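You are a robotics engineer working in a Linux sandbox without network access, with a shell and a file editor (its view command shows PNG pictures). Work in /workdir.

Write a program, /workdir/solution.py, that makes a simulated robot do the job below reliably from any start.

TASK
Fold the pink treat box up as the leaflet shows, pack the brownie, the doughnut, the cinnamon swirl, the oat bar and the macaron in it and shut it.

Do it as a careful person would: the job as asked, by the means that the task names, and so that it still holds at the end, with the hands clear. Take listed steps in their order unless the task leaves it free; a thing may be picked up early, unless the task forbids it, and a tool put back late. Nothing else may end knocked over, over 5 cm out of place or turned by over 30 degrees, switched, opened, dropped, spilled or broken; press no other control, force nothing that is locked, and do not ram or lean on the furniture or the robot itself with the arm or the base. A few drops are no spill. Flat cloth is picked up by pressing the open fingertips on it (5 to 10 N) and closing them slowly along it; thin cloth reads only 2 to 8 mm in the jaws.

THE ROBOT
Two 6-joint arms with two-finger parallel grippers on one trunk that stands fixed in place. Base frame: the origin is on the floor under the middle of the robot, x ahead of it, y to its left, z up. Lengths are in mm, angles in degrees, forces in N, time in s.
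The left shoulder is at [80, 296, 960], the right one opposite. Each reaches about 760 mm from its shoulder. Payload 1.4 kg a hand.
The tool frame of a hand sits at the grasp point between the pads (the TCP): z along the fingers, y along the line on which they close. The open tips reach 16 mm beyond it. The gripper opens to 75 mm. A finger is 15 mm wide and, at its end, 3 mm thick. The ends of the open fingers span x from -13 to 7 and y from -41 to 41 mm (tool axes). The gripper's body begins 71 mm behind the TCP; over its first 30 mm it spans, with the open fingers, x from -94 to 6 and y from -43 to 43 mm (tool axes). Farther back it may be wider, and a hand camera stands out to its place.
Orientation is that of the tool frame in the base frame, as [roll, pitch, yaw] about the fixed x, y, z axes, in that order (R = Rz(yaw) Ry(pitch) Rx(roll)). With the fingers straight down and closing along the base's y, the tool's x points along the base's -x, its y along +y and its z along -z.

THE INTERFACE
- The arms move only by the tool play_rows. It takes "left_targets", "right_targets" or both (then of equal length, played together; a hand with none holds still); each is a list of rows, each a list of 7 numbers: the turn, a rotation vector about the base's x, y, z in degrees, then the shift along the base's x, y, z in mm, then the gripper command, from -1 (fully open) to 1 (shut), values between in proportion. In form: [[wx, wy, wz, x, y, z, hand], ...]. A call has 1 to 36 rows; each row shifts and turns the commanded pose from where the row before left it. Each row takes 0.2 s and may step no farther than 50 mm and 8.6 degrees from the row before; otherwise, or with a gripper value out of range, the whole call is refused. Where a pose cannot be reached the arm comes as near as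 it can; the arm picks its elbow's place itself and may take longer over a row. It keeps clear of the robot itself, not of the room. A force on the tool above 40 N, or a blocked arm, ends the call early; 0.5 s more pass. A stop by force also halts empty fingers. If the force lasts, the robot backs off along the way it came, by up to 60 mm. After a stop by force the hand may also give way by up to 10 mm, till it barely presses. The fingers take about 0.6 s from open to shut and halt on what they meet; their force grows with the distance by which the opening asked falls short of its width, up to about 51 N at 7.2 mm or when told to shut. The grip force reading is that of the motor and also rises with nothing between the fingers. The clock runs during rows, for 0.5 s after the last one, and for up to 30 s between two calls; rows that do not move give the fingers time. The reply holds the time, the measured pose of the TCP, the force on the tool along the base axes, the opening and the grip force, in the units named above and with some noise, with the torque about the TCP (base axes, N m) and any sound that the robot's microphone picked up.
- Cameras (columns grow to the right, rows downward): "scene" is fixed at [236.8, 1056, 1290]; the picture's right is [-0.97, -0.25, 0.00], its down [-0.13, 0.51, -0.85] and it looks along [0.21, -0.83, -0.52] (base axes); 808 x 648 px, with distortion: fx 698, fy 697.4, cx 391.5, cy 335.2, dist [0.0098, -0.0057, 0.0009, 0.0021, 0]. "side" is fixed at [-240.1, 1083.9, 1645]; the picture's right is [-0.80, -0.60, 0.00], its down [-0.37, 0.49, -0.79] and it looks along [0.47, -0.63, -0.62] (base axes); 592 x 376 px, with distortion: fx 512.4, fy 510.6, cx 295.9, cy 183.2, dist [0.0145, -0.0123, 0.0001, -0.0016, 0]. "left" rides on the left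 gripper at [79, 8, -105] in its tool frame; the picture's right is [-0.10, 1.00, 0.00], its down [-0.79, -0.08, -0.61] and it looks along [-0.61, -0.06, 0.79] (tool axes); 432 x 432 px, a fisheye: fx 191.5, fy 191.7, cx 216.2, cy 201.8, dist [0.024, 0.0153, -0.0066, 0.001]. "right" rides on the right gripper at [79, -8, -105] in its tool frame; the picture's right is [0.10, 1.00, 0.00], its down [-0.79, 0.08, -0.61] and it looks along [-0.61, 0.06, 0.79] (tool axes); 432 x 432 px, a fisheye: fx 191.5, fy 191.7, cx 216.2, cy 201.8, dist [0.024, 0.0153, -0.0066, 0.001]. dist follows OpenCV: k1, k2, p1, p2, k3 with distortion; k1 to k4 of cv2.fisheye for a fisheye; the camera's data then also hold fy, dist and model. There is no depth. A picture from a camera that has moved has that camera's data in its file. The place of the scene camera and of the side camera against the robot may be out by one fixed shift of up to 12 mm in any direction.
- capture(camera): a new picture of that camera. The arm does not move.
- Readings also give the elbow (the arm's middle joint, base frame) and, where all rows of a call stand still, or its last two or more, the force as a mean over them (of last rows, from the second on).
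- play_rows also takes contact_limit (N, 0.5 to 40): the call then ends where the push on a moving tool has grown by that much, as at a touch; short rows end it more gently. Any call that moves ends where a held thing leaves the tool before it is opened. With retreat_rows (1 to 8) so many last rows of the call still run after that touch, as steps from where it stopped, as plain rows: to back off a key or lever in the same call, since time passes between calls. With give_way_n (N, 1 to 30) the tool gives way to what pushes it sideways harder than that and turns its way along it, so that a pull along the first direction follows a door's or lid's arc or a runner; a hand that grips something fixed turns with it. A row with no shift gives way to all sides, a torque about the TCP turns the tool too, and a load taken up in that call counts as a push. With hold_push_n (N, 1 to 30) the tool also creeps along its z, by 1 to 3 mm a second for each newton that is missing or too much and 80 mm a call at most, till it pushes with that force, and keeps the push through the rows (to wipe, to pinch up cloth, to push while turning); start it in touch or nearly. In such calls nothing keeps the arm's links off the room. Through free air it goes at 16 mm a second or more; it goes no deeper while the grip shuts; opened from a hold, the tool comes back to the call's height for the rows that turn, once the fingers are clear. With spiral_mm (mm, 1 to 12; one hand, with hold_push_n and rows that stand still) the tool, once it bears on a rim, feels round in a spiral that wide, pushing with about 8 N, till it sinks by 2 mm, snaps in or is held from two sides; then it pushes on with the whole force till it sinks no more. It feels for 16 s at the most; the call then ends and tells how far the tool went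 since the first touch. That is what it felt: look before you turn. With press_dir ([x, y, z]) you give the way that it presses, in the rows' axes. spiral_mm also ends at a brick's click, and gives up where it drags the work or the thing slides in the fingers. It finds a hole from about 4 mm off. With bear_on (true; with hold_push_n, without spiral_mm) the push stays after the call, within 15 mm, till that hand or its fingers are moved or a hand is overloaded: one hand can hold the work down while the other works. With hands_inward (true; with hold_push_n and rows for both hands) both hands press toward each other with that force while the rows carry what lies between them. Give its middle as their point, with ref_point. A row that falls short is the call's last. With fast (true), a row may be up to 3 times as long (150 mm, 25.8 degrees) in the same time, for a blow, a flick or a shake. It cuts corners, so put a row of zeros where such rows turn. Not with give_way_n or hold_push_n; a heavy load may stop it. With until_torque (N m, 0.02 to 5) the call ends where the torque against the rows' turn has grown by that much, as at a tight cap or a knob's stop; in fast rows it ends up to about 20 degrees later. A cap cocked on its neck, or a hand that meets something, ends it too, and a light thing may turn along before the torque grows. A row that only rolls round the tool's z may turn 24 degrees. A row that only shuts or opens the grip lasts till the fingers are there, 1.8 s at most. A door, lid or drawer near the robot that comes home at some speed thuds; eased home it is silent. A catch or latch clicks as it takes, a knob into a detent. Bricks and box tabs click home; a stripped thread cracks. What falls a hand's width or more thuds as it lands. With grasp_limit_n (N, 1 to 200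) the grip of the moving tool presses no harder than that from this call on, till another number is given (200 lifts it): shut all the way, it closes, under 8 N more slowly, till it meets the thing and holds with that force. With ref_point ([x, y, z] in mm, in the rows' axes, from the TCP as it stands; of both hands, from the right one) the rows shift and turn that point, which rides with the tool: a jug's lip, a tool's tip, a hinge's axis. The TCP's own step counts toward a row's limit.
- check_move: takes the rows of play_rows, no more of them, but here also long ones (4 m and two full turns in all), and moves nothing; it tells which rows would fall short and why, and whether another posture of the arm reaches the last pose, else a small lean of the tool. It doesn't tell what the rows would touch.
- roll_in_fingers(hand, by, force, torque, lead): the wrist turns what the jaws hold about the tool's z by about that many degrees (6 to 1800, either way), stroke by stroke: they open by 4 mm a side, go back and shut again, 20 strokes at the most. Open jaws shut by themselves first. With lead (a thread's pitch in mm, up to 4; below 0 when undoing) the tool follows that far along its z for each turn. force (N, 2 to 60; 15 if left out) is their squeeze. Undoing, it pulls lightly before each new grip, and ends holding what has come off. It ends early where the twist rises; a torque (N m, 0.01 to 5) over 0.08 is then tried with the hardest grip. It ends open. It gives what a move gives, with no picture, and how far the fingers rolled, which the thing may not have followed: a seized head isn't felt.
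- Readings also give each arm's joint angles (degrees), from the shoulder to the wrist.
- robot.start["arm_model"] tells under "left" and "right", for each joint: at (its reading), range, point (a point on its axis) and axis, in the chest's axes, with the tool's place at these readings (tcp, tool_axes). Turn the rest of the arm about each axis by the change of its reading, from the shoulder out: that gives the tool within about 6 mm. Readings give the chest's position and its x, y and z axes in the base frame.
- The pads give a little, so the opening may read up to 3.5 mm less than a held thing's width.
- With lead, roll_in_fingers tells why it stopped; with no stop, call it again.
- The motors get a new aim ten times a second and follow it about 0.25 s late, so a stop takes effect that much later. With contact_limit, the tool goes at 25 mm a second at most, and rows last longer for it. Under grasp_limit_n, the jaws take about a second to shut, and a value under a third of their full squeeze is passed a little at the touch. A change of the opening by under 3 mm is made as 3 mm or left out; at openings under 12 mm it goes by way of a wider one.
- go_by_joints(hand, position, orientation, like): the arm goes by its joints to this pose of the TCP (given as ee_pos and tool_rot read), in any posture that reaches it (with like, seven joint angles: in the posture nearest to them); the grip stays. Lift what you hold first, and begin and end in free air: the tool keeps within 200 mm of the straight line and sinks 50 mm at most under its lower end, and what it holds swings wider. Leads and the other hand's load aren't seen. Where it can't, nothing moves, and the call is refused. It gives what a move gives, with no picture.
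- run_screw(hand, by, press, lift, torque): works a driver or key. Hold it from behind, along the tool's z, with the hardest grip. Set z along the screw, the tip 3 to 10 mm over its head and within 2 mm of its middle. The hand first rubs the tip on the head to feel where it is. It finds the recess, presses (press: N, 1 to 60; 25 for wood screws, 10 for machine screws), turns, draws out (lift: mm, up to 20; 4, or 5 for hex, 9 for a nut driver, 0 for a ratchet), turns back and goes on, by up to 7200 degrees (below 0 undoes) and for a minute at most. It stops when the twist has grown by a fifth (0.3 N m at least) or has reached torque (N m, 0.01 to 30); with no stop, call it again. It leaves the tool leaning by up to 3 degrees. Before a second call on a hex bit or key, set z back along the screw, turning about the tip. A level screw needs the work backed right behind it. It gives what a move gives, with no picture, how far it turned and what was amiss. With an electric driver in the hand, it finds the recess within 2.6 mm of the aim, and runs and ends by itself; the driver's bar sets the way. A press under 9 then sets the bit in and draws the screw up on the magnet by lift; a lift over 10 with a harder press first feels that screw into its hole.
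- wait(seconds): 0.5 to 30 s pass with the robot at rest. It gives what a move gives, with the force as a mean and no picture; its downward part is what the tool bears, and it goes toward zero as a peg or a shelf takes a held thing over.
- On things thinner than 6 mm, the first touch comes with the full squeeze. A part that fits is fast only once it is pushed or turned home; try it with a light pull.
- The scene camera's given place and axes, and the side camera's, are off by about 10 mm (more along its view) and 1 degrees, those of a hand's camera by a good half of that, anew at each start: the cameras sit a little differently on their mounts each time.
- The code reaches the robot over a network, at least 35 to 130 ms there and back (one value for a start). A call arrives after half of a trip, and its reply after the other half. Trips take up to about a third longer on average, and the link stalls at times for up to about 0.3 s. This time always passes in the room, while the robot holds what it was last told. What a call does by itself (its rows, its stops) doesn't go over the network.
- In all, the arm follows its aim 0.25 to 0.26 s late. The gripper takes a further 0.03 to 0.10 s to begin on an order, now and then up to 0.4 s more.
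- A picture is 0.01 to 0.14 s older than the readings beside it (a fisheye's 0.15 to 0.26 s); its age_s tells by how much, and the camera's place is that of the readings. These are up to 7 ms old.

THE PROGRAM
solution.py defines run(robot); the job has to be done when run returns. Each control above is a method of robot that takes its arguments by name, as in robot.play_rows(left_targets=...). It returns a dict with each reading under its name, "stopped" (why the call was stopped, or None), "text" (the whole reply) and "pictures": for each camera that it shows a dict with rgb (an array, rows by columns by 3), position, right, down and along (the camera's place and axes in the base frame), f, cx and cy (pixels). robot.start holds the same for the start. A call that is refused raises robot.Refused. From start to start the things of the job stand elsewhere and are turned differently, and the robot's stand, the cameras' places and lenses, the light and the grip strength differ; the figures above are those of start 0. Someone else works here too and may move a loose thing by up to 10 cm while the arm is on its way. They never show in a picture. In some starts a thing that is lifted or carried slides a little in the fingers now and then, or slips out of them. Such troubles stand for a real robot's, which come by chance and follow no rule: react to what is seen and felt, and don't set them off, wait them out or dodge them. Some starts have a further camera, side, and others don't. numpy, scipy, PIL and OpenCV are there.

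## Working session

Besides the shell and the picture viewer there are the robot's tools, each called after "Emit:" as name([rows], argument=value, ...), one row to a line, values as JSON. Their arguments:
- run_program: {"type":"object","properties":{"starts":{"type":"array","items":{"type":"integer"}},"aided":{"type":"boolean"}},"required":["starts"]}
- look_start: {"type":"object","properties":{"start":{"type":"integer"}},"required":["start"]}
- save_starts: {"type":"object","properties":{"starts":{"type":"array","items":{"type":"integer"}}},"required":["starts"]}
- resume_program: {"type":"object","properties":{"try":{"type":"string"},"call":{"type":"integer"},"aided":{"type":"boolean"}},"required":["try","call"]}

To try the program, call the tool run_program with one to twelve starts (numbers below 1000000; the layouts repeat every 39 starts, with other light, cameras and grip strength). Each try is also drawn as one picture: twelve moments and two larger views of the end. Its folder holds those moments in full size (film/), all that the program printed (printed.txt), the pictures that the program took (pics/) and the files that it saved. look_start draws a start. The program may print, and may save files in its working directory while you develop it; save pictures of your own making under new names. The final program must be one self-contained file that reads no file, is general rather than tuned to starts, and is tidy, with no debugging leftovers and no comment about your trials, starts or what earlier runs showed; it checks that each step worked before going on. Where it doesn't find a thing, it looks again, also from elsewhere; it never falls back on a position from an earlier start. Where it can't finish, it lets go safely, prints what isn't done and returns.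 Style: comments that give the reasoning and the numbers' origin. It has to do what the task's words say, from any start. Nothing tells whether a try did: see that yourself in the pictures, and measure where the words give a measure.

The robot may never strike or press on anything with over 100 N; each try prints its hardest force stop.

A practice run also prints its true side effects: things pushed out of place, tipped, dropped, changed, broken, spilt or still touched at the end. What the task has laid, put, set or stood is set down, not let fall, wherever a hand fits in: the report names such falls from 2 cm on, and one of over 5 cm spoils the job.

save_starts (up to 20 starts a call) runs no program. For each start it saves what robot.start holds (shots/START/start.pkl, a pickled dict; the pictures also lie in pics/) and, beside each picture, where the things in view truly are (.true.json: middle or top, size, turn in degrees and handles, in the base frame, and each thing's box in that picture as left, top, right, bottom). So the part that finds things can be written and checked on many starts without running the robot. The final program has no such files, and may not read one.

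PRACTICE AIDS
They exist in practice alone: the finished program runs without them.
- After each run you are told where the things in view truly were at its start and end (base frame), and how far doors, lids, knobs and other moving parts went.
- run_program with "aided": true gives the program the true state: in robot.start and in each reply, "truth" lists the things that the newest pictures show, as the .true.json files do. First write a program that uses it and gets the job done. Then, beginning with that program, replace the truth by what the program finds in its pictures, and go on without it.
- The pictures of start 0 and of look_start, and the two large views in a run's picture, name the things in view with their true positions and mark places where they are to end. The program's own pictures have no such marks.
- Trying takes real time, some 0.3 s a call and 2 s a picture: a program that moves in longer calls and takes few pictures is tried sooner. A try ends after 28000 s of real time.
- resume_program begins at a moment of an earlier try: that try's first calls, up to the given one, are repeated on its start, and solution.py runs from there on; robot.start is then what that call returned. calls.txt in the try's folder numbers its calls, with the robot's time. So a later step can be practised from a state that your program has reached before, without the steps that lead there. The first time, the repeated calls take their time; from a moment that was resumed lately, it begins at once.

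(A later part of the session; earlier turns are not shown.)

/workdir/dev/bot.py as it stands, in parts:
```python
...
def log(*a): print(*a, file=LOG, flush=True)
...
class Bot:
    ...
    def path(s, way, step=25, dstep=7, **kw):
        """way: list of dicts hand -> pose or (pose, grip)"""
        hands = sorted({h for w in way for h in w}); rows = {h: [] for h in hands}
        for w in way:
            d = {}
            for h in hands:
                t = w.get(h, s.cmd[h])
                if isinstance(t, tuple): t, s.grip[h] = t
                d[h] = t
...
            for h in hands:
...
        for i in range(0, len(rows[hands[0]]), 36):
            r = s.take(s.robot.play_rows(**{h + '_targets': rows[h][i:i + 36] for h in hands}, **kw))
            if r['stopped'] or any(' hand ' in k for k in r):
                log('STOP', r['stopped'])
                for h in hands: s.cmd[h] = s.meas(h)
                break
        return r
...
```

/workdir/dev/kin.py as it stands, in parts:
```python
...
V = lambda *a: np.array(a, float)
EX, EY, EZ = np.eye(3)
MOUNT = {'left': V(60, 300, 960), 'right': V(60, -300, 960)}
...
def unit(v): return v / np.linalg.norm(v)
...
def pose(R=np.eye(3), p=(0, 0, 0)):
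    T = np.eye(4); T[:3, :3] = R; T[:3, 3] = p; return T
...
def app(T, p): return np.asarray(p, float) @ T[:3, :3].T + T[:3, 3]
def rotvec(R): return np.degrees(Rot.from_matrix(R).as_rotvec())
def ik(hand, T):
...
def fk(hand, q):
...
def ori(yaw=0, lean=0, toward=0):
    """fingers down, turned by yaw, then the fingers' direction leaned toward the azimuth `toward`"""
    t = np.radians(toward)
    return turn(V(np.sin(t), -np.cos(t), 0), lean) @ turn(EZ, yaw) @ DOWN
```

Emit:
run_program(starts=[21], aided=true)

```text
start 21: the program ran to its end; ended at 96 s after 30 calls; force stops 0; side effects: none; picture: runs/010_start21/film.png
truly, at the start (base frame, mm): pink treat box middle [437.0, 117.0, 741.0], turned 7.0 degrees; brownie middle [404.0, -128.0, 766.0], turned -83.0 degrees; pink treat box inside top [437.0, 119.0, 743.0], turned 7.0 degrees; doughnut middle [489.0, -124.0, 763.0], turned -87.0 degrees; cinnamon swirl middle [574.0, -121.0, 763.0], turned -47.0 degrees; oat bar middle [432.0, -230.0, 763.0], turned 0.0 degrees; macaron middle [552.0, -225.0, 764.0], turned -87.0 degrees; pink treat box left side middle [315.0, 102.0, 741.0], turned to 0.0 degrees (shut 90.0, open 0.0); pink treat box left front ear middle [328.0, -2.0, 741.0], turned to -0.0 degrees (shut 90.0, open 0.0); pink treat box left back ear middle [303.0, 206.0, 741.0], turned to 0.0 degrees (shut 90.0, open 0.0); pink treat box front wall middle [450.0, 12.0, 741.0], turned to -0.0 degrees (shut 90.0, open 0.0); pink treat box wall top middle [454.0, -18.0, 741.0], turned to -0.0 degrees (shut 90.0, open 0.0); pink treat box back wall middle [425.0, 222.0, 741.0], turned to -0.0 degrees (shut 90.0, open 0.0); pink treat box inner wall middle [457.0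, -47.0, 741.0], turned to -0.0 degrees (shut 90.0, open 0.0); serving board middle [490.0, -180.0, 746.0], turned -87.0 degrees; pink treat box left lid wing middle [301.0, 311.0, 741.0], turned to 0.0 degrees (shut 90.0, open 0.0)
truly, at the end (base frame, mm): pink treat box middle [437.0, 117.0, 742.0], turned 7.0 degrees; brownie middle [404.0, -128.0, 766.0], turned -83.0 degrees; pink treat box inside top [437.0, 119.0, 743.0], turned 7.0 degrees; doughnut middle [489.0, -124.0, 763.0], turned -87.0 degrees; cinnamon swirl middle [574.0, -121.0, 763.0], turned -47.0 degrees; oat bar middle [432.0, -230.0, 763.0], turned 0.0 degrees; macaron middle [552.0, -225.0, 764.0], turned -87.0 degrees; pink treat box left side middle [315.0, 102.0, 742.0], turned to -0.0 degrees (shut 90.0, open 0.0); pink treat box left back ear middle [302.0, 206.0, 742.0], turned to -0.0 degrees (shut 90.0, open 0.0); pink treat box back wall middle [425.0, 222.0, 742.0], turned to -0.0 degrees (shut 90.0, open 0.0); pink treat box wall top middle [454.0, -18.0, 742.0], turned to 0.0 degrees (shut 90.0, open 0.0); pink treat box inner wall middle [457.0, -47.0, 742.0], turned to 0.0 degrees (shut 90.0, open 0.0); pink treat box front wall middle [450.0, 12.0, 742.0], turned to 0.0 degrees (shut 90.0, open 0.0); pink treat box left front ear middle [328.0, -2.0, 742.0], turned to 0.0 degrees (shut 90.0, open 0.0); pink treat box left lid wing middle [300.0, 311.0, 742.0], turned to 0.0 degrees (shut 90.0, open 0.0); pink treat box right front ear middle [572.0, 27.0, 742.0], turned to 0.0 degrees (shut 90.0, open 0.0)
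truly, parts that move: pink treat box left side turns from 90 (shut) to 0 (open) degrees: 0 at the start, 0 to 0 on the way, -0 at the end; pink treat box left front ear turns from 90 (shut) to 0 (open) degrees: -0 at the start, -0 to -0 on the way, 0 at the end; pink treat box left back ear turns from 90 (shut) to 0 (open) degrees: 0 at the start, 0 to 0 on the way, -0 at the end; pink treat box front wall turns from 90 (shut) to 0 (open) degrees: -0 at the start, -0 to -0 on the way, 0 at the end; pink treat box wall top turns from 90 (shut) to 0 (open) degrees: -0 at the start, -0 to -0 on the way, 0 at the end; pink treat box back wall turns from 90 (shut) to 0 (open) degrees: -0 at the start, -0 to -0 on the way, -0 at the end; pink treat box inner wall turns from 90 (shut) to 0 (open) degrees: -0 at the start, -0 to -0 on the way, 0 at the end; pink treat box left lid wing turns from 90 (shut) to 0 (open) degrees: 0 at the start, 0 to 0 on the way, 0 at the end
```

```bash
cd /workdir; d=$(ls -d runs/* | tail -1); grep -v '^left_\|^right_\|^chest' $d/log.txt
```

```text
3.0 a: l p[307.6 175.3 803.7] e[-2.3 -0.8 -0.4] r[-0.2  0.6  0.2] F[ 1.  -1.  -0.9] g74.9 |  
6.8 fw: l p[401.2 177.2 787.2] e[0.6 1.1 1.1] r[ 0.1 -0.2  0.3] F[-1.7  0.5 -0.1] g74.9 |  
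9.4 bk: l p[309.9 175.8 804.3] e[-0.  -0.3  0.2] r[-0.3  0.3 -0.3] F[ 1.8 -0.1 -1. ] g74.9 |  
13.2 fw: l p[401.2 176.6 788.1] e[0.6 0.5 2. ] r[ 0.1 -0.2  0.3] F[-2.1  0.9  0.7] g74.9 |  
15.8 bk: l p[309.5 174.8 803. ] e[-0.4 -1.3 -1.1] r[-0.2  0.3 -0.2] F[ 1.9 -1.7 -0.5] g74.9 |  
19.6 fw: l p[401.5 176.5 788.4] e[0.9 0.4 2.3] r[ 0.2 -0.2  0.3] F[-2.1  1.2  0.6] g74.9 |  
22.3 bk: l p[309.8 175.9 803.9] e[-0.1 -0.2 -0.2] r[-0.1  0.4 -0.2] F[ 2.1 -0.8 -2. ] g74.9 |  
30.1 tiny: l p[309.5 176.1 803.9] e[-1.9  0.  -0.2] r[-0.1  0.4 -0.3] F[ 1.4 -0.9 -0.5] g74.9 |  
37.9 tiny: l p[309.5 176.1 804. ] e[-3.3  0.  -0.1] r[-0.1  0.4 -0.3] F[ 0.5 -0.2  0.3] g74.9 |  
45.7 tinyrot: l p[310.3 176.7 805.9] e[-2.5  0.6  1.8] r[-0.3  0.2 -0.6] F[0.  0.1 0.7] g74.9 |  
53.5 tinyrot: l p[310.4 175.9 805.2] e[-2.4 -0.2  1.1] r[-0.2  0.1 -0.5] F[-0.1 -0.1 -0.7] g74.9 |  
57.1 fw: l p[394.5 186.7 786.5] e[-4.4  1.5  2.1] r[ 0.1 -0.2  0.4] F[-2.2  0.1  0.1] g74.9 |  
59.8 bk: l p[307.7 175.6 804.9] e[-2.2 -0.5  0.8] r[-0.3  0.3 -0.6] F[ 2.3 -0.5 -0.9] g74.9 |  
63.6 fw: l p[395.3 187.4 787.3] e[-3.6  2.2  2.9] r[0.3 0.  0.1] F[-1.9  1.2  0.9] g74.9 |  
66.2 bk: l p[308.4 176.6 805.4] e[-1.5  0.5  1.3] r[-0.6 -0.  -0.4] F[ 1.2 -0.8 -1.2] g74.9 |  
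70.0 fw: l p[396.9 186.4 789. ] e[-2.   1.2  4.6] r[ 0.2  0.  -0. ] F[-1.6  0.7  0. ] g74.9 |  
72.8 bk: l p[307.5 177.1 807.4] e[-2.4  1.   3.3] r[-0.6  0.2 -0.4] F[ 0.9 -0.7 -1.9] g74.9 |  
76.2 over: l p[412.2 315.9 783.7] e[-1.2  1.4  5.3] r[ 0.3 -0.3 -0.6] F[-2.2  0.6  0.6] g0.0 |  
77.8 press: l p[411.8 317.4 761.6] e[-1.6  2.9  5.2] r[ 0.3 -0.1 -0.4] F[ 0.1 -0.7  0.9] g0.0 |  
78.7 still: l p[411.8 317.4 761.6] e[-1.6  2.9  5.2] r[ 0.3 -0.1 -0.4] F[-0.1 -0.3  1.2] g0.0 |  
79.5 up: l p[410.9 316.8 779.9] e[-2.5  2.3  1.5] r[ 0.3 -0.  -0.5] F[ 2.1 -0.2 -0.7] g0.0 |  
81.3 press: l p[411.9 317.6 758.5] e[-1.5  3.1  9.1] r[ 0.3 -0.  -0.4] F[-0.7  0.  11. ] g0.0 |  
82.1 still: l p[411.9 317.6 758.5] e[-1.5  3.1  9.1] r[ 0.3 -0.  -0.4] F[-0.6  0.1 10.8] g0.0 |  
83.1 up: l p[410.8 316.7 780.9] e[-2.6  2.2  2.5] r[ 0.3 -0.  -0.4] F[ 1.2  0.6 -0.5] g0.0 |  
85.3 press: l p[411.4 317.  757.5] e[-2.   2.5 16.1] r[ 0.3  0.2 -0.5] F[ 2.9  1.1 24.2] g0.0 |  
86.1 still: l p[410.9 316.9 757.4] e[-2.5  2.4 16. ] r[ 0.3  0.3 -0.5] F[ 2.5  0.  22.9] g0.0 |  
87.1 up: l p[410.1 316.5 781. ] e[-3.3  2.   2.6] r[ 0.2  0.  -0.5] F[ 0.7  0.  -1.1] g0.0 |  
  ! right hand out of reach, approached as far as the arm can : row 13 (row 13: the arm would meet the other arm; short by 5.0 mm and 2.0 degrees)
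STOP None
  ! left hand out of reach, approached as far as the arm can : row 7 (row 7: the arm would meet the other arm; short by 5.0 mm and 0.0 degrees)
STOP None
95.5 x: l p[292.5 159.9 792.1] e[0. 0. 0.] r[0. 0. 0.] F[-1.4  0.2  1.2] g0.0 | r p[438.2 -21.7 902.9] e[0.1 0.1 0.1] r[0. 0. 0.] F[-1.7 -1.3 -0.3] g0.0 |  
time: 95.5
left hand out of reach, approached as far as the arm can: row 7 (row 7: the arm would meet the other arm; short by 5.0 mm and 0.0 degrees)
left joints allow a turn about the tool's z of: [70.0, -170.0]
```

```bash
cd /workdir
python3 - <<'E'
s=open('/workdir/dev/bot.py').read()
a=s.index("            d = {}\n"); e=s.index("        for i in range(0, len(rows")
s=s[:a]+'''            d = {}
            for h in hands:
                t = w.get(h, s.cmd[h])
                if isinstance(t, tuple): t, s.grip[h] = t
                d[h] = t
            gap = lambda h: np.r_[rotvec(d[h][:3, :3] @ s.cmd[h][:3, :3].T), d[h][:3, 3] - s.cmd[h][:3, 3]]
            n = max(1, *[int(np.ceil(max(np.linalg.norm(gap(h)[:3]) / dstep, np.linalg.norm(gap(h)[3:]) / step))) for h in hands])
            for h in hands:
                for k in range(n, 0, -1):
                    x = np.round(gap(h) / k, 1)
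                    s.cmd[h] = pose(Rot.from_rotvec(np.radians(x[:3])).as_matrix() @ s.cmd[h][:3, :3], s.cmd[h][:3, 3] + x[3:])
                    rows[h].append(list(map(float, np.r_[x, s.grip[h]])))
'''+s[e:]
open('/workdir/dev/bot.py','w').write(s)
E
cat > solution.py <<'E'
import sys; sys.path.insert(0,'/workdir/dev')
from bot import *
def run(robot):
    b=Bot(robot); rng=np.random.default_rng(0)
    b.path([{'left':pose(ori(0,20,0),(400,330,860)),'right':pose(ori(0,20,0),(400,-330,860))}])
    out=[]
    for g in (1,-1):
        b.path([{h:(b.cmd[h],g) for h in MOUNT}]); n=0
        while n<(1100 if g==1 else 500):
            c=V(rng.uniform(330,520),rng.uniform(-80,120),800); a=np.radians(rng.uniform(15,165)); u=V(np.cos(a),np.sin(a),0)
            T={}
            for h,s in (('left',1),('right',-1)):
                T[h]=pose(ori(rng.uniform(-110,110)-s*35,rng.uniform(0,55),rng.uniform(-80,80)-s*50),c+s*u*150+rng.normal(0,15,3))
            if min(ik(h,pose(p=-s*u*d)@T[h])[1] for h,s in (('left',1),('right',-1)) for d in (0,70,140))<3: continue
            rows={h:[list(map(float,np.r_[rotvec(T[h][:3,:3]@b.cmd[h][:3,:3].T),T[h][:3,3]-b.cmd[h][:3,3],g]))]+[list(map(float,np.r_[0,0,0,np.round(-s*u*4,1),g]))]*35 for h,s in (('left',1),('right',-1))}
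            r=robot.check_move(left_targets=rows['left'],right_targets=rows['right']); n+=1
            out.append((g,T,np.round(u*4,1),r['text']))
    pickle.dump(out,open('guard.pkl','wb'))
    for o in out[:8]: log(o[3])
E
```

```text
(no output)
```

Emit:
run_program(starts=[21], aided=true)

```text
start 21: the program ran to its end; ended at 183 s after 1603 calls; force stops 0; side effects: none; picture: runs/011_start21/film.png
truly, at the start (base frame, mm): pink treat box middle [437.0, 117.0, 741.0], turned 7.0 degrees; brownie middle [404.0, -128.0, 766.0], turned -83.0 degrees; pink treat box inside top [437.0, 119.0, 743.0], turned 7.0 degrees; doughnut middle [489.0, -124.0, 763.0], turned -87.0 degrees; cinnamon swirl middle [574.0, -121.0, 763.0], turned -47.0 degrees; oat bar middle [432.0, -230.0, 763.0], turned 0.0 degrees; macaron middle [552.0, -225.0, 764.0], turned -87.0 degrees; pink treat box left side middle [315.0, 102.0, 741.0], turned to 0.0 degrees (shut 90.0, open 0.0); pink treat box left front ear middle [328.0, -2.0, 741.0], turned to -0.0 degrees (shut 90.0, open 0.0); pink treat box left back ear middle [303.0, 206.0, 741.0], turned to 0.0 degrees (shut 90.0, open 0.0); pink treat box front wall middle [450.0, 12.0, 741.0], turned to -0.0 degrees (shut 90.0, open 0.0); pink treat box wall top middle [454.0, -18.0, 741.0], turned to -0.0 degrees (shut 90.0, open 0.0); pink treat box back wall middle [425.0, 222.0, 741.0], turned to -0.0 degrees (shut 90.0, open 0.0); pink treat box inner wall middle [457.0, -47.0, 741.0], turned to -0.0 degrees (shut 90.0, open 0.0); serving board middle [490.0, -180.0, 746.0], turned -87.0 degrees; pink treat box left lid wing middle [301.0, 311.0, 741.0], turned to 0.0 degrees (shut 90.0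, open 0.0)
truly, at the end (base frame, mm): pink treat box middle [437.0, 117.0, 741.0], turned 7.0 degrees; brownie middle [404.0, -128.0, 766.0], turned -83.0 degrees; pink treat box inside top [437.0, 119.0, 743.0], turned 7.0 degrees; doughnut middle [489.0, -124.0, 763.0], turned -87.0 degrees; cinnamon swirl middle [574.0, -121.0, 763.0], turned -47.0 degrees; oat bar middle [432.0, -230.0, 763.0], turned 0.0 degrees; macaron middle [552.0, -225.0, 764.0], turned -87.0 degrees; pink treat box lid middle [412.0, 322.0, 741.0], turned to 0.0 degrees (shut 90.0, open 0.0); pink treat box lid flap middle [401.0, 417.0, 741.0], turned to 0.0 degrees (shut 90.0, open 0.0); pink treat box left lid wing middle [301.0, 311.0, 741.0], turned to 0.0 degrees (shut 90.0, open 0.0); pink treat box back wall middle [425.0, 222.0, 741.0], turned to -0.0 degrees (shut 90.0, open 0.0); pink treat box right lid wing middle [524.0, 338.0, 741.0], turned to 0.0 degrees (shut 90.0, open 0.0); pink treat box left back ear middle [303.0, 206.0, 741.0], turned to 0.0 degrees (shut 90.0, open 0.0); serving board middle [490.0, -180.0, 746.0], turned -87.0 degrees; pink treat box right back ear middle [547.0, 236.0, 741.0], turned to 0.0 degrees (shut 90.0, open 0.0); pink treat box left side middle [315.0, 102.0, 741.0], turned to 0.0 degrees (shut 90.0, open 0.0)
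truly, parts that move: pink treat box left side turns from 90 (shut) to 0 (open) degrees: 0 at the start, 0 to 0 on the way, 0 at the end; pink treat box left front ear turns from 90 (shut) to 0 (open) degrees: -0 at the start, -0 to -0 on the way, -0 at the end; pink treat box left back ear turns from 90 (shut) to 0 (open) degrees: 0 at the start, 0 to 0 on the way, 0 at the end; pink treat box front wall turns from 90 (shut) to 0 (open) degrees: -0 at the start, -0 to -0 on the way, -0 at the end; pink treat box wall top turns from 90 (shut) to 0 (open) degrees: -0 at the start, -0 to -0 on the way, -0 at the end; pink treat box back wall turns from 90 (shut) to 0 (open) degrees: -0 at the start, -0 to -0 on the way, -0 at the end; pink treat box inner wall turns from 90 (shut) to 0 (open) degrees: -0 at the start, -0 to -0 on the way, -0 at the end; pink treat box left lid wing turns from 90 (shut) to 0 (open) degrees: 0 at the start, 0 to 0 on the way, 0 at the end
```

```bash
cd /workdir; d=$(ls -d runs/* | tail -1); cat $d/log.txt
```

```text
left hand would fall short: row 23 (row 23: the arm would meet the other arm; short by 4.0 mm and 0.0 degrees; another posture of the arm reaches the last pose)
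right hand would fall short: row 1, 2, 3, 4, 5, 6, 7, 8, 9 (row 1: the arm would meet the robot's body; short by 24.0 mm and 12.0 degrees; another posture of the arm reaches the last pose)
every row is in reach
every row is in reach
left hand would fall short: row 35 (row 35: the arm would meet the other arm; short by 4.0 mm and 0.0 degrees; another posture of the arm reaches the last pose)
every row is in reach
every row is in reach
every row is in reach
every row is in reach
```

```bash
cd /workdir; cat > tools/fitguard.py <<'E'
import sys,re,pickle,collections; sys.path.insert(0,'/workdir/dev')
from kin import *
from scipy.optimize import least_squares
D=pickle.load(open('/workdir/runs/011_start21/guard.pkl','rb'))
S=[];cnt=collections.Counter();body=[]
for g,T,u,t in D:
    m=re.findall(r'(left|right) hand would fall short: [^(]*\(row (\d+): ([^;]*); short by ([\d.]+)',t)
    if not m: k,why=36,'free'
    else:
        h,k,why,sh=min(m,key=lambda a:int(a[1])); k=int(k)
    cnt[why,k>1]+=1
    P={h:pose(p=-s*u*(k-1-(.5 if m else 0)))@T[h] for h,s in (('left',1),('right',-1))}
    if k>1 and why in('free','the arm would meet the other arm'): S.append((g,P,why=='free'))
    if 'body' in why: body.append((h,k,P[h]))
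print(cnt)
for h,k,T in body[:12]: q=ik(h,T)[0]; print(h,k,q,np.array(fk(h,q)[1][2:]).ravel(),app(T,(79,0,-105)))
def fr(h,T):
    q=ik(h,T)[0]; s,el,j4,w=fk(h,q)[1]; n=V(-np.sin(np.radians(q[0])),np.cos(np.radians(q[0])),0)
    d=unit(w-j4); f=unit(j4-el); m=np.diag([1,1 if h=='left' else -1,1,1])
    return [T@m,pose(np.c_[np.cross(n,d),n,d],w)@m,pose(np.c_[np.cross(n,f),n,f],j4)@m]
F={h:np.array([fr(h,s[1][h]) for s in S]) for h in MOUNT}; G=np.array([(1-s[0])/2*37.5 for s in S]); free=np.array([s[2] for s in S])
# frame, x,y,z,r, finger sign
sp=[(0,0,3,0,18,1),(0,0,-3,0,18,-1),(0,-10,10,-45,28,1),(0,-10,-10,-45,28,-1),(0,-70,10,-55,25,1),(0,-70,-10,-55,25,-1),(0,-44,0,-85,62,0),(0,-44,0,-130,45,0),(0,-44,0,-170,50,0),(0,88,8,-115,32,0),(0,35,4,-115,20,0),(1,-55,0,0,45,0),(1,-35,0,-45,40,0),(2,0,0,0,50,0),(2,0,0,-60,38,0),(2,0,0,-120,38,0)]
sp=np.array(sp,float); x0=sp[:,1:5].ravel(); fi=sp[:,0].astype(int)
def dist(x):
    x=x.reshape(-1,4); p=x[None,:,:3]+G[:,None,None]*sp[None,:,5:6]*EY
    W={h:np.einsum('nkij,nkj->nki',F[h][:,fi,:3,:3],p)+F[h][:,fi,:3,3] for h in F}
    return (np.linalg.norm(W['left'][:,:,None]-W['right'][:,None],axis=3)-x[:,3,None]-x[:,3]).reshape(len(G),-1)
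def res(x):
    d=dist(x).min(1); return np.r_[np.where(free,np.minimum(d,0),d)/3,(x-x0)/12]
r=least_squares(res,x0,loss='soft_l1',max_nfev=40); d=dist(r.x)
use=np.bincount(np.r_[np.divmod(d[~free].argmin(1),len(sp))],minlength=len(sp))
print(np.c_[fi,r.x.reshape(-1,4),use]); print(np.percentile(d.min(1)[~free],[0,1,10,50,90,99,100]),np.percentile(d.min(1)[free],[0,1,10,50]))
E
python3 tools/fitguard.py
```

```text
Counter({('free', True): 1183, ('the arm would meet the other arm', True): 225, ("the arm would meet the robot's body", False): 191, ('the arm would meet the other arm', False): 1})
right 1 [ 72.6  42.  119.6  30.2 -43.6 -53.3] [158.7  15.7 942.4 154.1   1.1 869.9] [242.6 -96.8 908.2]
left 1 [-33.2 -10.2 169.   -3.  -15.3  79.2] [ 158.6  235.3 1013.3  184.1  218.7  945.8] [252.9 293.7 853.5]
left 1 [-53.9  -8.  157.3  15.8  23.1 -71.4] [ 154.4  170.8 1041.6  165.6  155.4  970.1] [ 91.5 115.7 861.3]
right 1 [ 75.1  15.8 149.6 -11.4 -37.9  55.8] [114.5 -95.5 991.9 122.8 -64.3 925.3] [ 78.1 -66.8 795.4]
right 1 [ 64.2  10.2 140.8   2.6  11.5 -70.2] [ 163.8  -85.7 1034.9  178.2  -56.   968.7] [ 269.2 -100.1  875.7]
right 1 [ 72.9   9.8 148.5  -6.8 -28.  -29.2] [ 122.3  -98.1 1014.8  132.7  -64.4  949.8] [ 186.7 -166.8  875.7]
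left 1 [-71.2   6.9 145.8  25.2  28.6  11.2] [ 130.    94.2 1031.8  130.8   91.7  957.8] [140.2 220.6 911.1]
right 1 [ 37.1   4.9 158.1 -16.6  28.7  12.6] [ 196.8 -196.6 1006.2  229.4 -172.   944.5] [ 135.7 -176.3  844.1]
left 1 [-56.4   1.6 149.3  10.5  18.1 -25.5] [ 169.9  134.5 1039.   183.   114.8  968.9] [111.8 165.2 862.6]
right 1 [ 43.    3.7 156.3 -12.3 -14.5  59.2] [ 189.6 -179.  1013.9  218.5 -152.   951.4] [153.8 -93.4 845.3]
left 1 [-82.5  23.8 144.8  -6.6  42.6  20.9] [ 90.5  68.1 973.2  93.5  45.4 902.8] [153.  158.7 852.6]
right 1 [ 39.7   5.4 156.3  -0.9 -21.5  49.7] [ 197.3 -185.8 1009.   216.  -170.3  939. ] [ 139.8 -149.3  826.6]Traceback (most recent call last):
  File "/workdir/tools/fitguard.py", line 31, in <module>
    r=least_squares(res,x0,loss='soft_l1',max_nfev=40); d=dist(r.x)
    return func(*args, **kwargs)
    vector_fun = VectorFunction(
        fun_wrapped,
    ...<6 lines>...
        workers=workers
    )
    self._update_fun()
    ~~~~~~~~~~~~~~~~^^
    self.f = self.fun_wrapped(xp_copy(self.x))
             ~~~~~~~~~~~~~~~~^^^^^^^^^^^^^^^^^
    return np.atleast_1d(self.fun(x))
                         ~~~~~~~~^^^
    return self.f(x, *self.args, **self.kwargs)
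           ~~~~~~^^^^^^^^^^^^^^^^^^^^^^^^^^^^^^
  File "/workdir/tools/fitguard.py", line 30, in res
    d=dist(x).min(1); return np.r_[np.where(free,np.minimum(d,0),d)/3,(x-x0)/12]
      ~~~~^^^
  File "/workdir/tools/fitguard.py", line 27, in dist
    W={h:np.einsum('nkij,nkj->nki',F[h][:,fi,:3,:3],p)+F[h][:,fi,:3,3] for h in F}
         ~~~~~~~~~~~~~~~~~~~~~~~~~~~~~~~~~~~~~~~~~~~~~^~~~~~~~~~~~~~~~
ValueError: operands could not be broadcast together with shapes (1408,16,3) (16,1408,3) 
```

```bash
cd /workdir && ls . dev tools runs && cat dev/kin.py dev/bot.py
```

```text
.:
dev
out
pics
runs
shots
solution.py
start0
tools

dev:
__pycache__
bot.py
cam.py
kin.py
model.py

runs:
003_start1
004_start21
005_start21
006_start21
007_start21
008_start21
009_start21
010_start21
011_start21

tools:
fitguard.py
last.sh
mont.py
table.py
import numpy as np
from scipy.spatial.transform import Rotation as Rot
np.set_printoptions(precision=1, suppress=True, linewidth=200)
V = lambda *a: np.array(a, float)
EX, EY, EZ = np.eye(3)
MOUNT = {'left': V(60, 300, 960), 'right': V(60, -300, 960)}
LO = V(-148, -88, 2, -88, -88, -118); HI = V(148, 118, 175, 88, 88, 118)
def unit(v): return v / np.linalg.norm(v)
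def turn(axis, deg): return Rot.from_rotvec(unit(np.asarray(axis, float)) * np.radians(deg)).as_matrix()
def pose(R=np.eye(3), p=(0, 0, 0)):
    T = np.eye(4); T[:3, :3] = R; T[:3, 3] = p; return T
def inv(T): return pose(T[:3, :3].T, -T[:3, :3].T @ T[:3, 3])
def app(T, p): return np.asarray(p, float) @ T[:3, :3].T + T[:3, 3]
def rotvec(R): return np.degrees(Rot.from_matrix(R).as_rotvec())
def ik(hand, T):
    x, z = T[:3, 0], T[:3, 2]
    w = T[:3, 3] - 166.3 * z - 44 * x - MOUNT[hand]
    az = np.arctan2(w[1], w[0])
    r = V(np.cos(az), np.sin(az), 0); n = V(-r[1], r[0], 0)
    side = np.arcsin(np.clip(z @ n, -1, 1))
    e3 = np.arctan2(z @ r, -z[2]) - np.pi / 2
    u, v = w @ r - 20 - 74 * np.cos(e3), w[2] - 74 * np.sin(e3)
    d = np.hypot(u, v)
    c = (d * d - 264 ** 2 - 252.2 ** 2) / (2 * 264 * 252.2)
    bend = np.arccos(np.clip(c, -1, 1))
    e1 = np.arctan2(v, u) + np.arctan2(252.2 * np.sin(bend), 264 + 252.2 * np.cos(bend))
    x0 = np.sin(e3) * r - np.cos(e3) * EZ
    roll = np.arctan2(np.cross(x0, x) @ z, x0 @ x)
    q2 = 90 - np.degrees(e1); q3 = np.degrees(bend) + 13.76
    q = V(np.degrees(az), q2, q3, 90 - np.degrees(e3) - q2 - q3, np.degrees(side), np.degrees(roll))
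    margin = min((q - LO).min(), (HI - q).min(), (516.2 - d) / 2)
    return q, margin
def fk(hand, q):
    az = np.radians(q[0]); r = V(np.cos(az), np.sin(az), 0); n = V(-r[1], r[0], 0)
    dirn = lambda e: np.cos(np.radians(e)) * r + np.sin(np.radians(e)) * EZ
    s = MOUNT[hand] + 20 * r
    el = s + 264 * dirn(90 - q[1]); j4 = el + 252.2 * dirn(103.76 - q[1] - q[2])
    e3 = 90 - q[1] - q[2] - q[3]; w = j4 + 74 * dirn(e3)
    z = np.cos(np.radians(q[4])) * dirn(e3) + np.sin(np.radians(q[4])) * n
    x = turn(z, q[5]) @ dirn(e3 - 90)
    return pose(np.c_[x, np.cross(z, x), z], w + 166.3 * z + 44 * x), [s, el, j4, w]
def canon(hand, j):
    j = np.array(j); s = -1 if hand == 'left' else 1
    return V(s * j[0], j[1], j[3], j[4], s * (90 - j[5]), s * j[6])
DOWN = np.diag([-1., 1, -1])
def ori(yaw=0, lean=0, toward=0):
    """fingers down, turned by yaw, then the fingers' direction leaned toward the azimuth `toward`"""
    t = np.radians(toward)
    return turn(V(np.sin(t), -np.cos(t), 0), lean) @ turn(EZ, yaw) @ DOWN
from kin import *
import pickle, time
LOG = open('log.txt', 'w')
def log(*a): print(*a, file=LOG, flush=True)
SHORT = {'front wall':'FW','wall top':'WT','inner wall':'IW','left front ear':'LFE','right front ear':'RFE','left back ear':'LBE','right back ear':'RBE','left side':'LS','right side':'RS','back wall':'BW','lid':'LID','lid flap':'FL','left lid wing':'LW','right lid wing':'RW'}
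class Bot:
    def __init__(s, robot):
        s.robot = robot; s.truth = {}; s.pics = []; s.take(robot.start)
        s.cmd = {h: s.meas(h) for h in MOUNT}
        s.grip = {h: 1 - 2 * min(75, s.r[h + '_finger_gap']) / 75 for h in MOUNT}
    def take(s, r):
        if 'left_ee_pos' in r: s.r = r
        for k, v in r.items():
            if not (k.startswith(('left_', 'right_', 'chest')) or 'joints allow' in k or k in ('stopped', 'text', 'time', 'truth', 'pictures', 'arm_model', 'taken')): log('  !', k, ':', v)
        s.fresh = {t['name']: t for t in r.get('truth') or []}
        s.truth.update(s.fresh)
        return r
    def meas(s, h): return pose(Rot.from_euler('xyz', s.r[h + '_tool_rot'], degrees=True).as_matrix(), s.r[h + '_ee_pos'])
    def box(s):
        b = s.truth['pink treat box']; return pose(turn(EZ, b['yaw']), V(b['centre'][0], b['centre'][1], 740))
    def state(s):
        b = s.fresh.get('pink treat box')
        o = 'box %d,%d,%d,%d,t%d ' % (*b['centre'], b['yaw'], b['tilt']) if b else ''
        return o + ' '.join(f"{v}={s.fresh['pink treat box '+k]['now']:.0f}" for k, v in SHORT.items() if 'pink treat box ' + k in s.fresh and abs(s.fresh['pink treat box '+k]['now'])>.4)
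    def rep(s, tag, hands='lr'):
        o = f"{s.r['time']:.1f} {tag}: "
        for h in MOUNT:
            if h[0] in hands:
                m = s.meas(h)
                o += f"{h[0]} p{m[:3,3]} e{m[:3,3]-s.cmd[h][:3,3]} r{rotvec(m[:3,:3]@s.cmd[h][:3,:3].T)} F{np.array(s.r[h+'_ft_force'])} g{s.r[h+'_finger_gap']} | "
        log(o + s.state(), s.r['stopped'] or '', *[f'{k[:22]}:{str(v)[-75:]}' for k, v in s.r.items() if 'sound' in k or 'heard' in k])
    def cap(s, cam, tag=''):
        r = s.take(s.robot.capture(camera=cam)); p = dict(r['pictures'][cam])
        p.update(cam=cam, tag=tag, truth=dict(s.truth), fresh=list(s.fresh), meas={h: s.meas(h) for h in MOUNT}, cmd=dict(s.cmd), r={k: v for k, v in s.r.items() if k not in ('pictures', 'truth')})
        s.pics.append(p); return p
    def save(s): pickle.dump(s.pics, open('pics.pkl', 'wb'))
    def path(s, way, step=25, dstep=7, **kw):
        """way: list of dicts hand -> pose or (pose, grip)"""
        hands = sorted({h for w in way for h in w}); rows = {h: [] for h in hands}
        for w in way:
            d = {}
            for h in hands:
                t = w.get(h, s.cmd[h])
                if isinstance(t, tuple): t, s.grip[h] = t
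                d[h] = t
            gap = lambda h: np.r_[rotvec(d[h][:3, :3] @ s.cmd[h][:3, :3].T), d[h][:3, 3] - s.cmd[h][:3, 3]]
            n = max(1, *[int(np.ceil(max(np.linalg.norm(gap(h)[:3]) / dstep, np.linalg.norm(gap(h)[3:]) / step))) for h in hands])
            for h in hands:
                for k in range(n, 0, -1):
                    x = np.round(gap(h) / k, 1)
                    s.cmd[h] = pose(Rot.from_rotvec(np.radians(x[:3])).as_matrix() @ s.cmd[h][:3, :3], s.cmd[h][:3, 3] + x[3:])
                    rows[h].append(list(map(float, np.r_[x, s.grip[h]])))
        for i in range(0, len(rows[hands[0]]), 36):
            r = s.take(s.robot.play_rows(**{h + '_targets': rows[h][i:i + 36] for h in hands}, **kw))
            if r['stopped'] or any(' hand ' in k for k in r):
                log('STOP', r['stopped'])
                for h in hands: s.cmd[h] = s.meas(h)
                break
        return r
    def go(s, h, T, grip=None, **kw): return s.path([{h: T if grip is None else (T, grip)}], **kw)
    def shift(s, h, d, grip=None, **kw): return s.go(h, pose(p=d) @ s.cmd[h], grip, **kw)

CAL = {21: {'left': V(-.55,-.73,.26,-3.01,2.8,1.04,-13.4,-5.3,-3), 'right': V(.06,.54,.15,.09,-1.21,-3.74,0,3.1,1.3)}}
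TIP = V(0, 0, 16)
def at(R, p, tip=TIP): return pose(R, np.asarray(p, float) - R @ tip)
class CBot(Bot):
    """works in true poses"""
    def __init__(s, robot, off):
        Bot.__init__(s, robot); s.off = off
    def true(s, h, T): return pose(p=s.off[h][6:9]) @ fk(h, ik(h, T)[0] + s.off[h][:6])[0]
    def now(s, h): return s.true(h, s.meas(h))
    def aim(s, h): return s.true(h, s.cmd[h])
    def raw(s, h, T):
        q, m = ik(h, pose(p=-s.off[h][6:9]) @ T)
        if m < 0: log('UNREACH', h, q, m)
        return fk(h, q - s.off[h][:6])[0]
    def tpath(s, way, **kw):
        return s.path([{h: ((s.raw(h, t[0]), t[1]) if isinstance(t, tuple) else s.raw(h, t)) for h, t in w.items()} for w in way], **kw)
    def to(s, h, *Ts, grip=None, **kw): return s.tpath([{h: T if grip is None else (T, grip)} for T in Ts], **kw)
    def by(s, h, d, **kw): return s.to(h, pose(p=d) @ s.aim(h), **kw)
    def say(s, tag, h, B, tip=TIP):
        R = B[:3, :3].T
        log(f"{tag}: aim{app(inv(B)@s.aim(h),tip)} is{app(inv(B)@s.now(h),tip)} F{R@np.array(s.r.get(h+'_mean force',s.r[h+'_ft_force']))} g{s.r[h+'_finger_gap']}", s.state(), s.r['stopped'] or '', *[f'{k[:22]}:{str(v)[-75:]}' for k, v in s.r.items() if 'sound' in k or 'heard' in k])
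```

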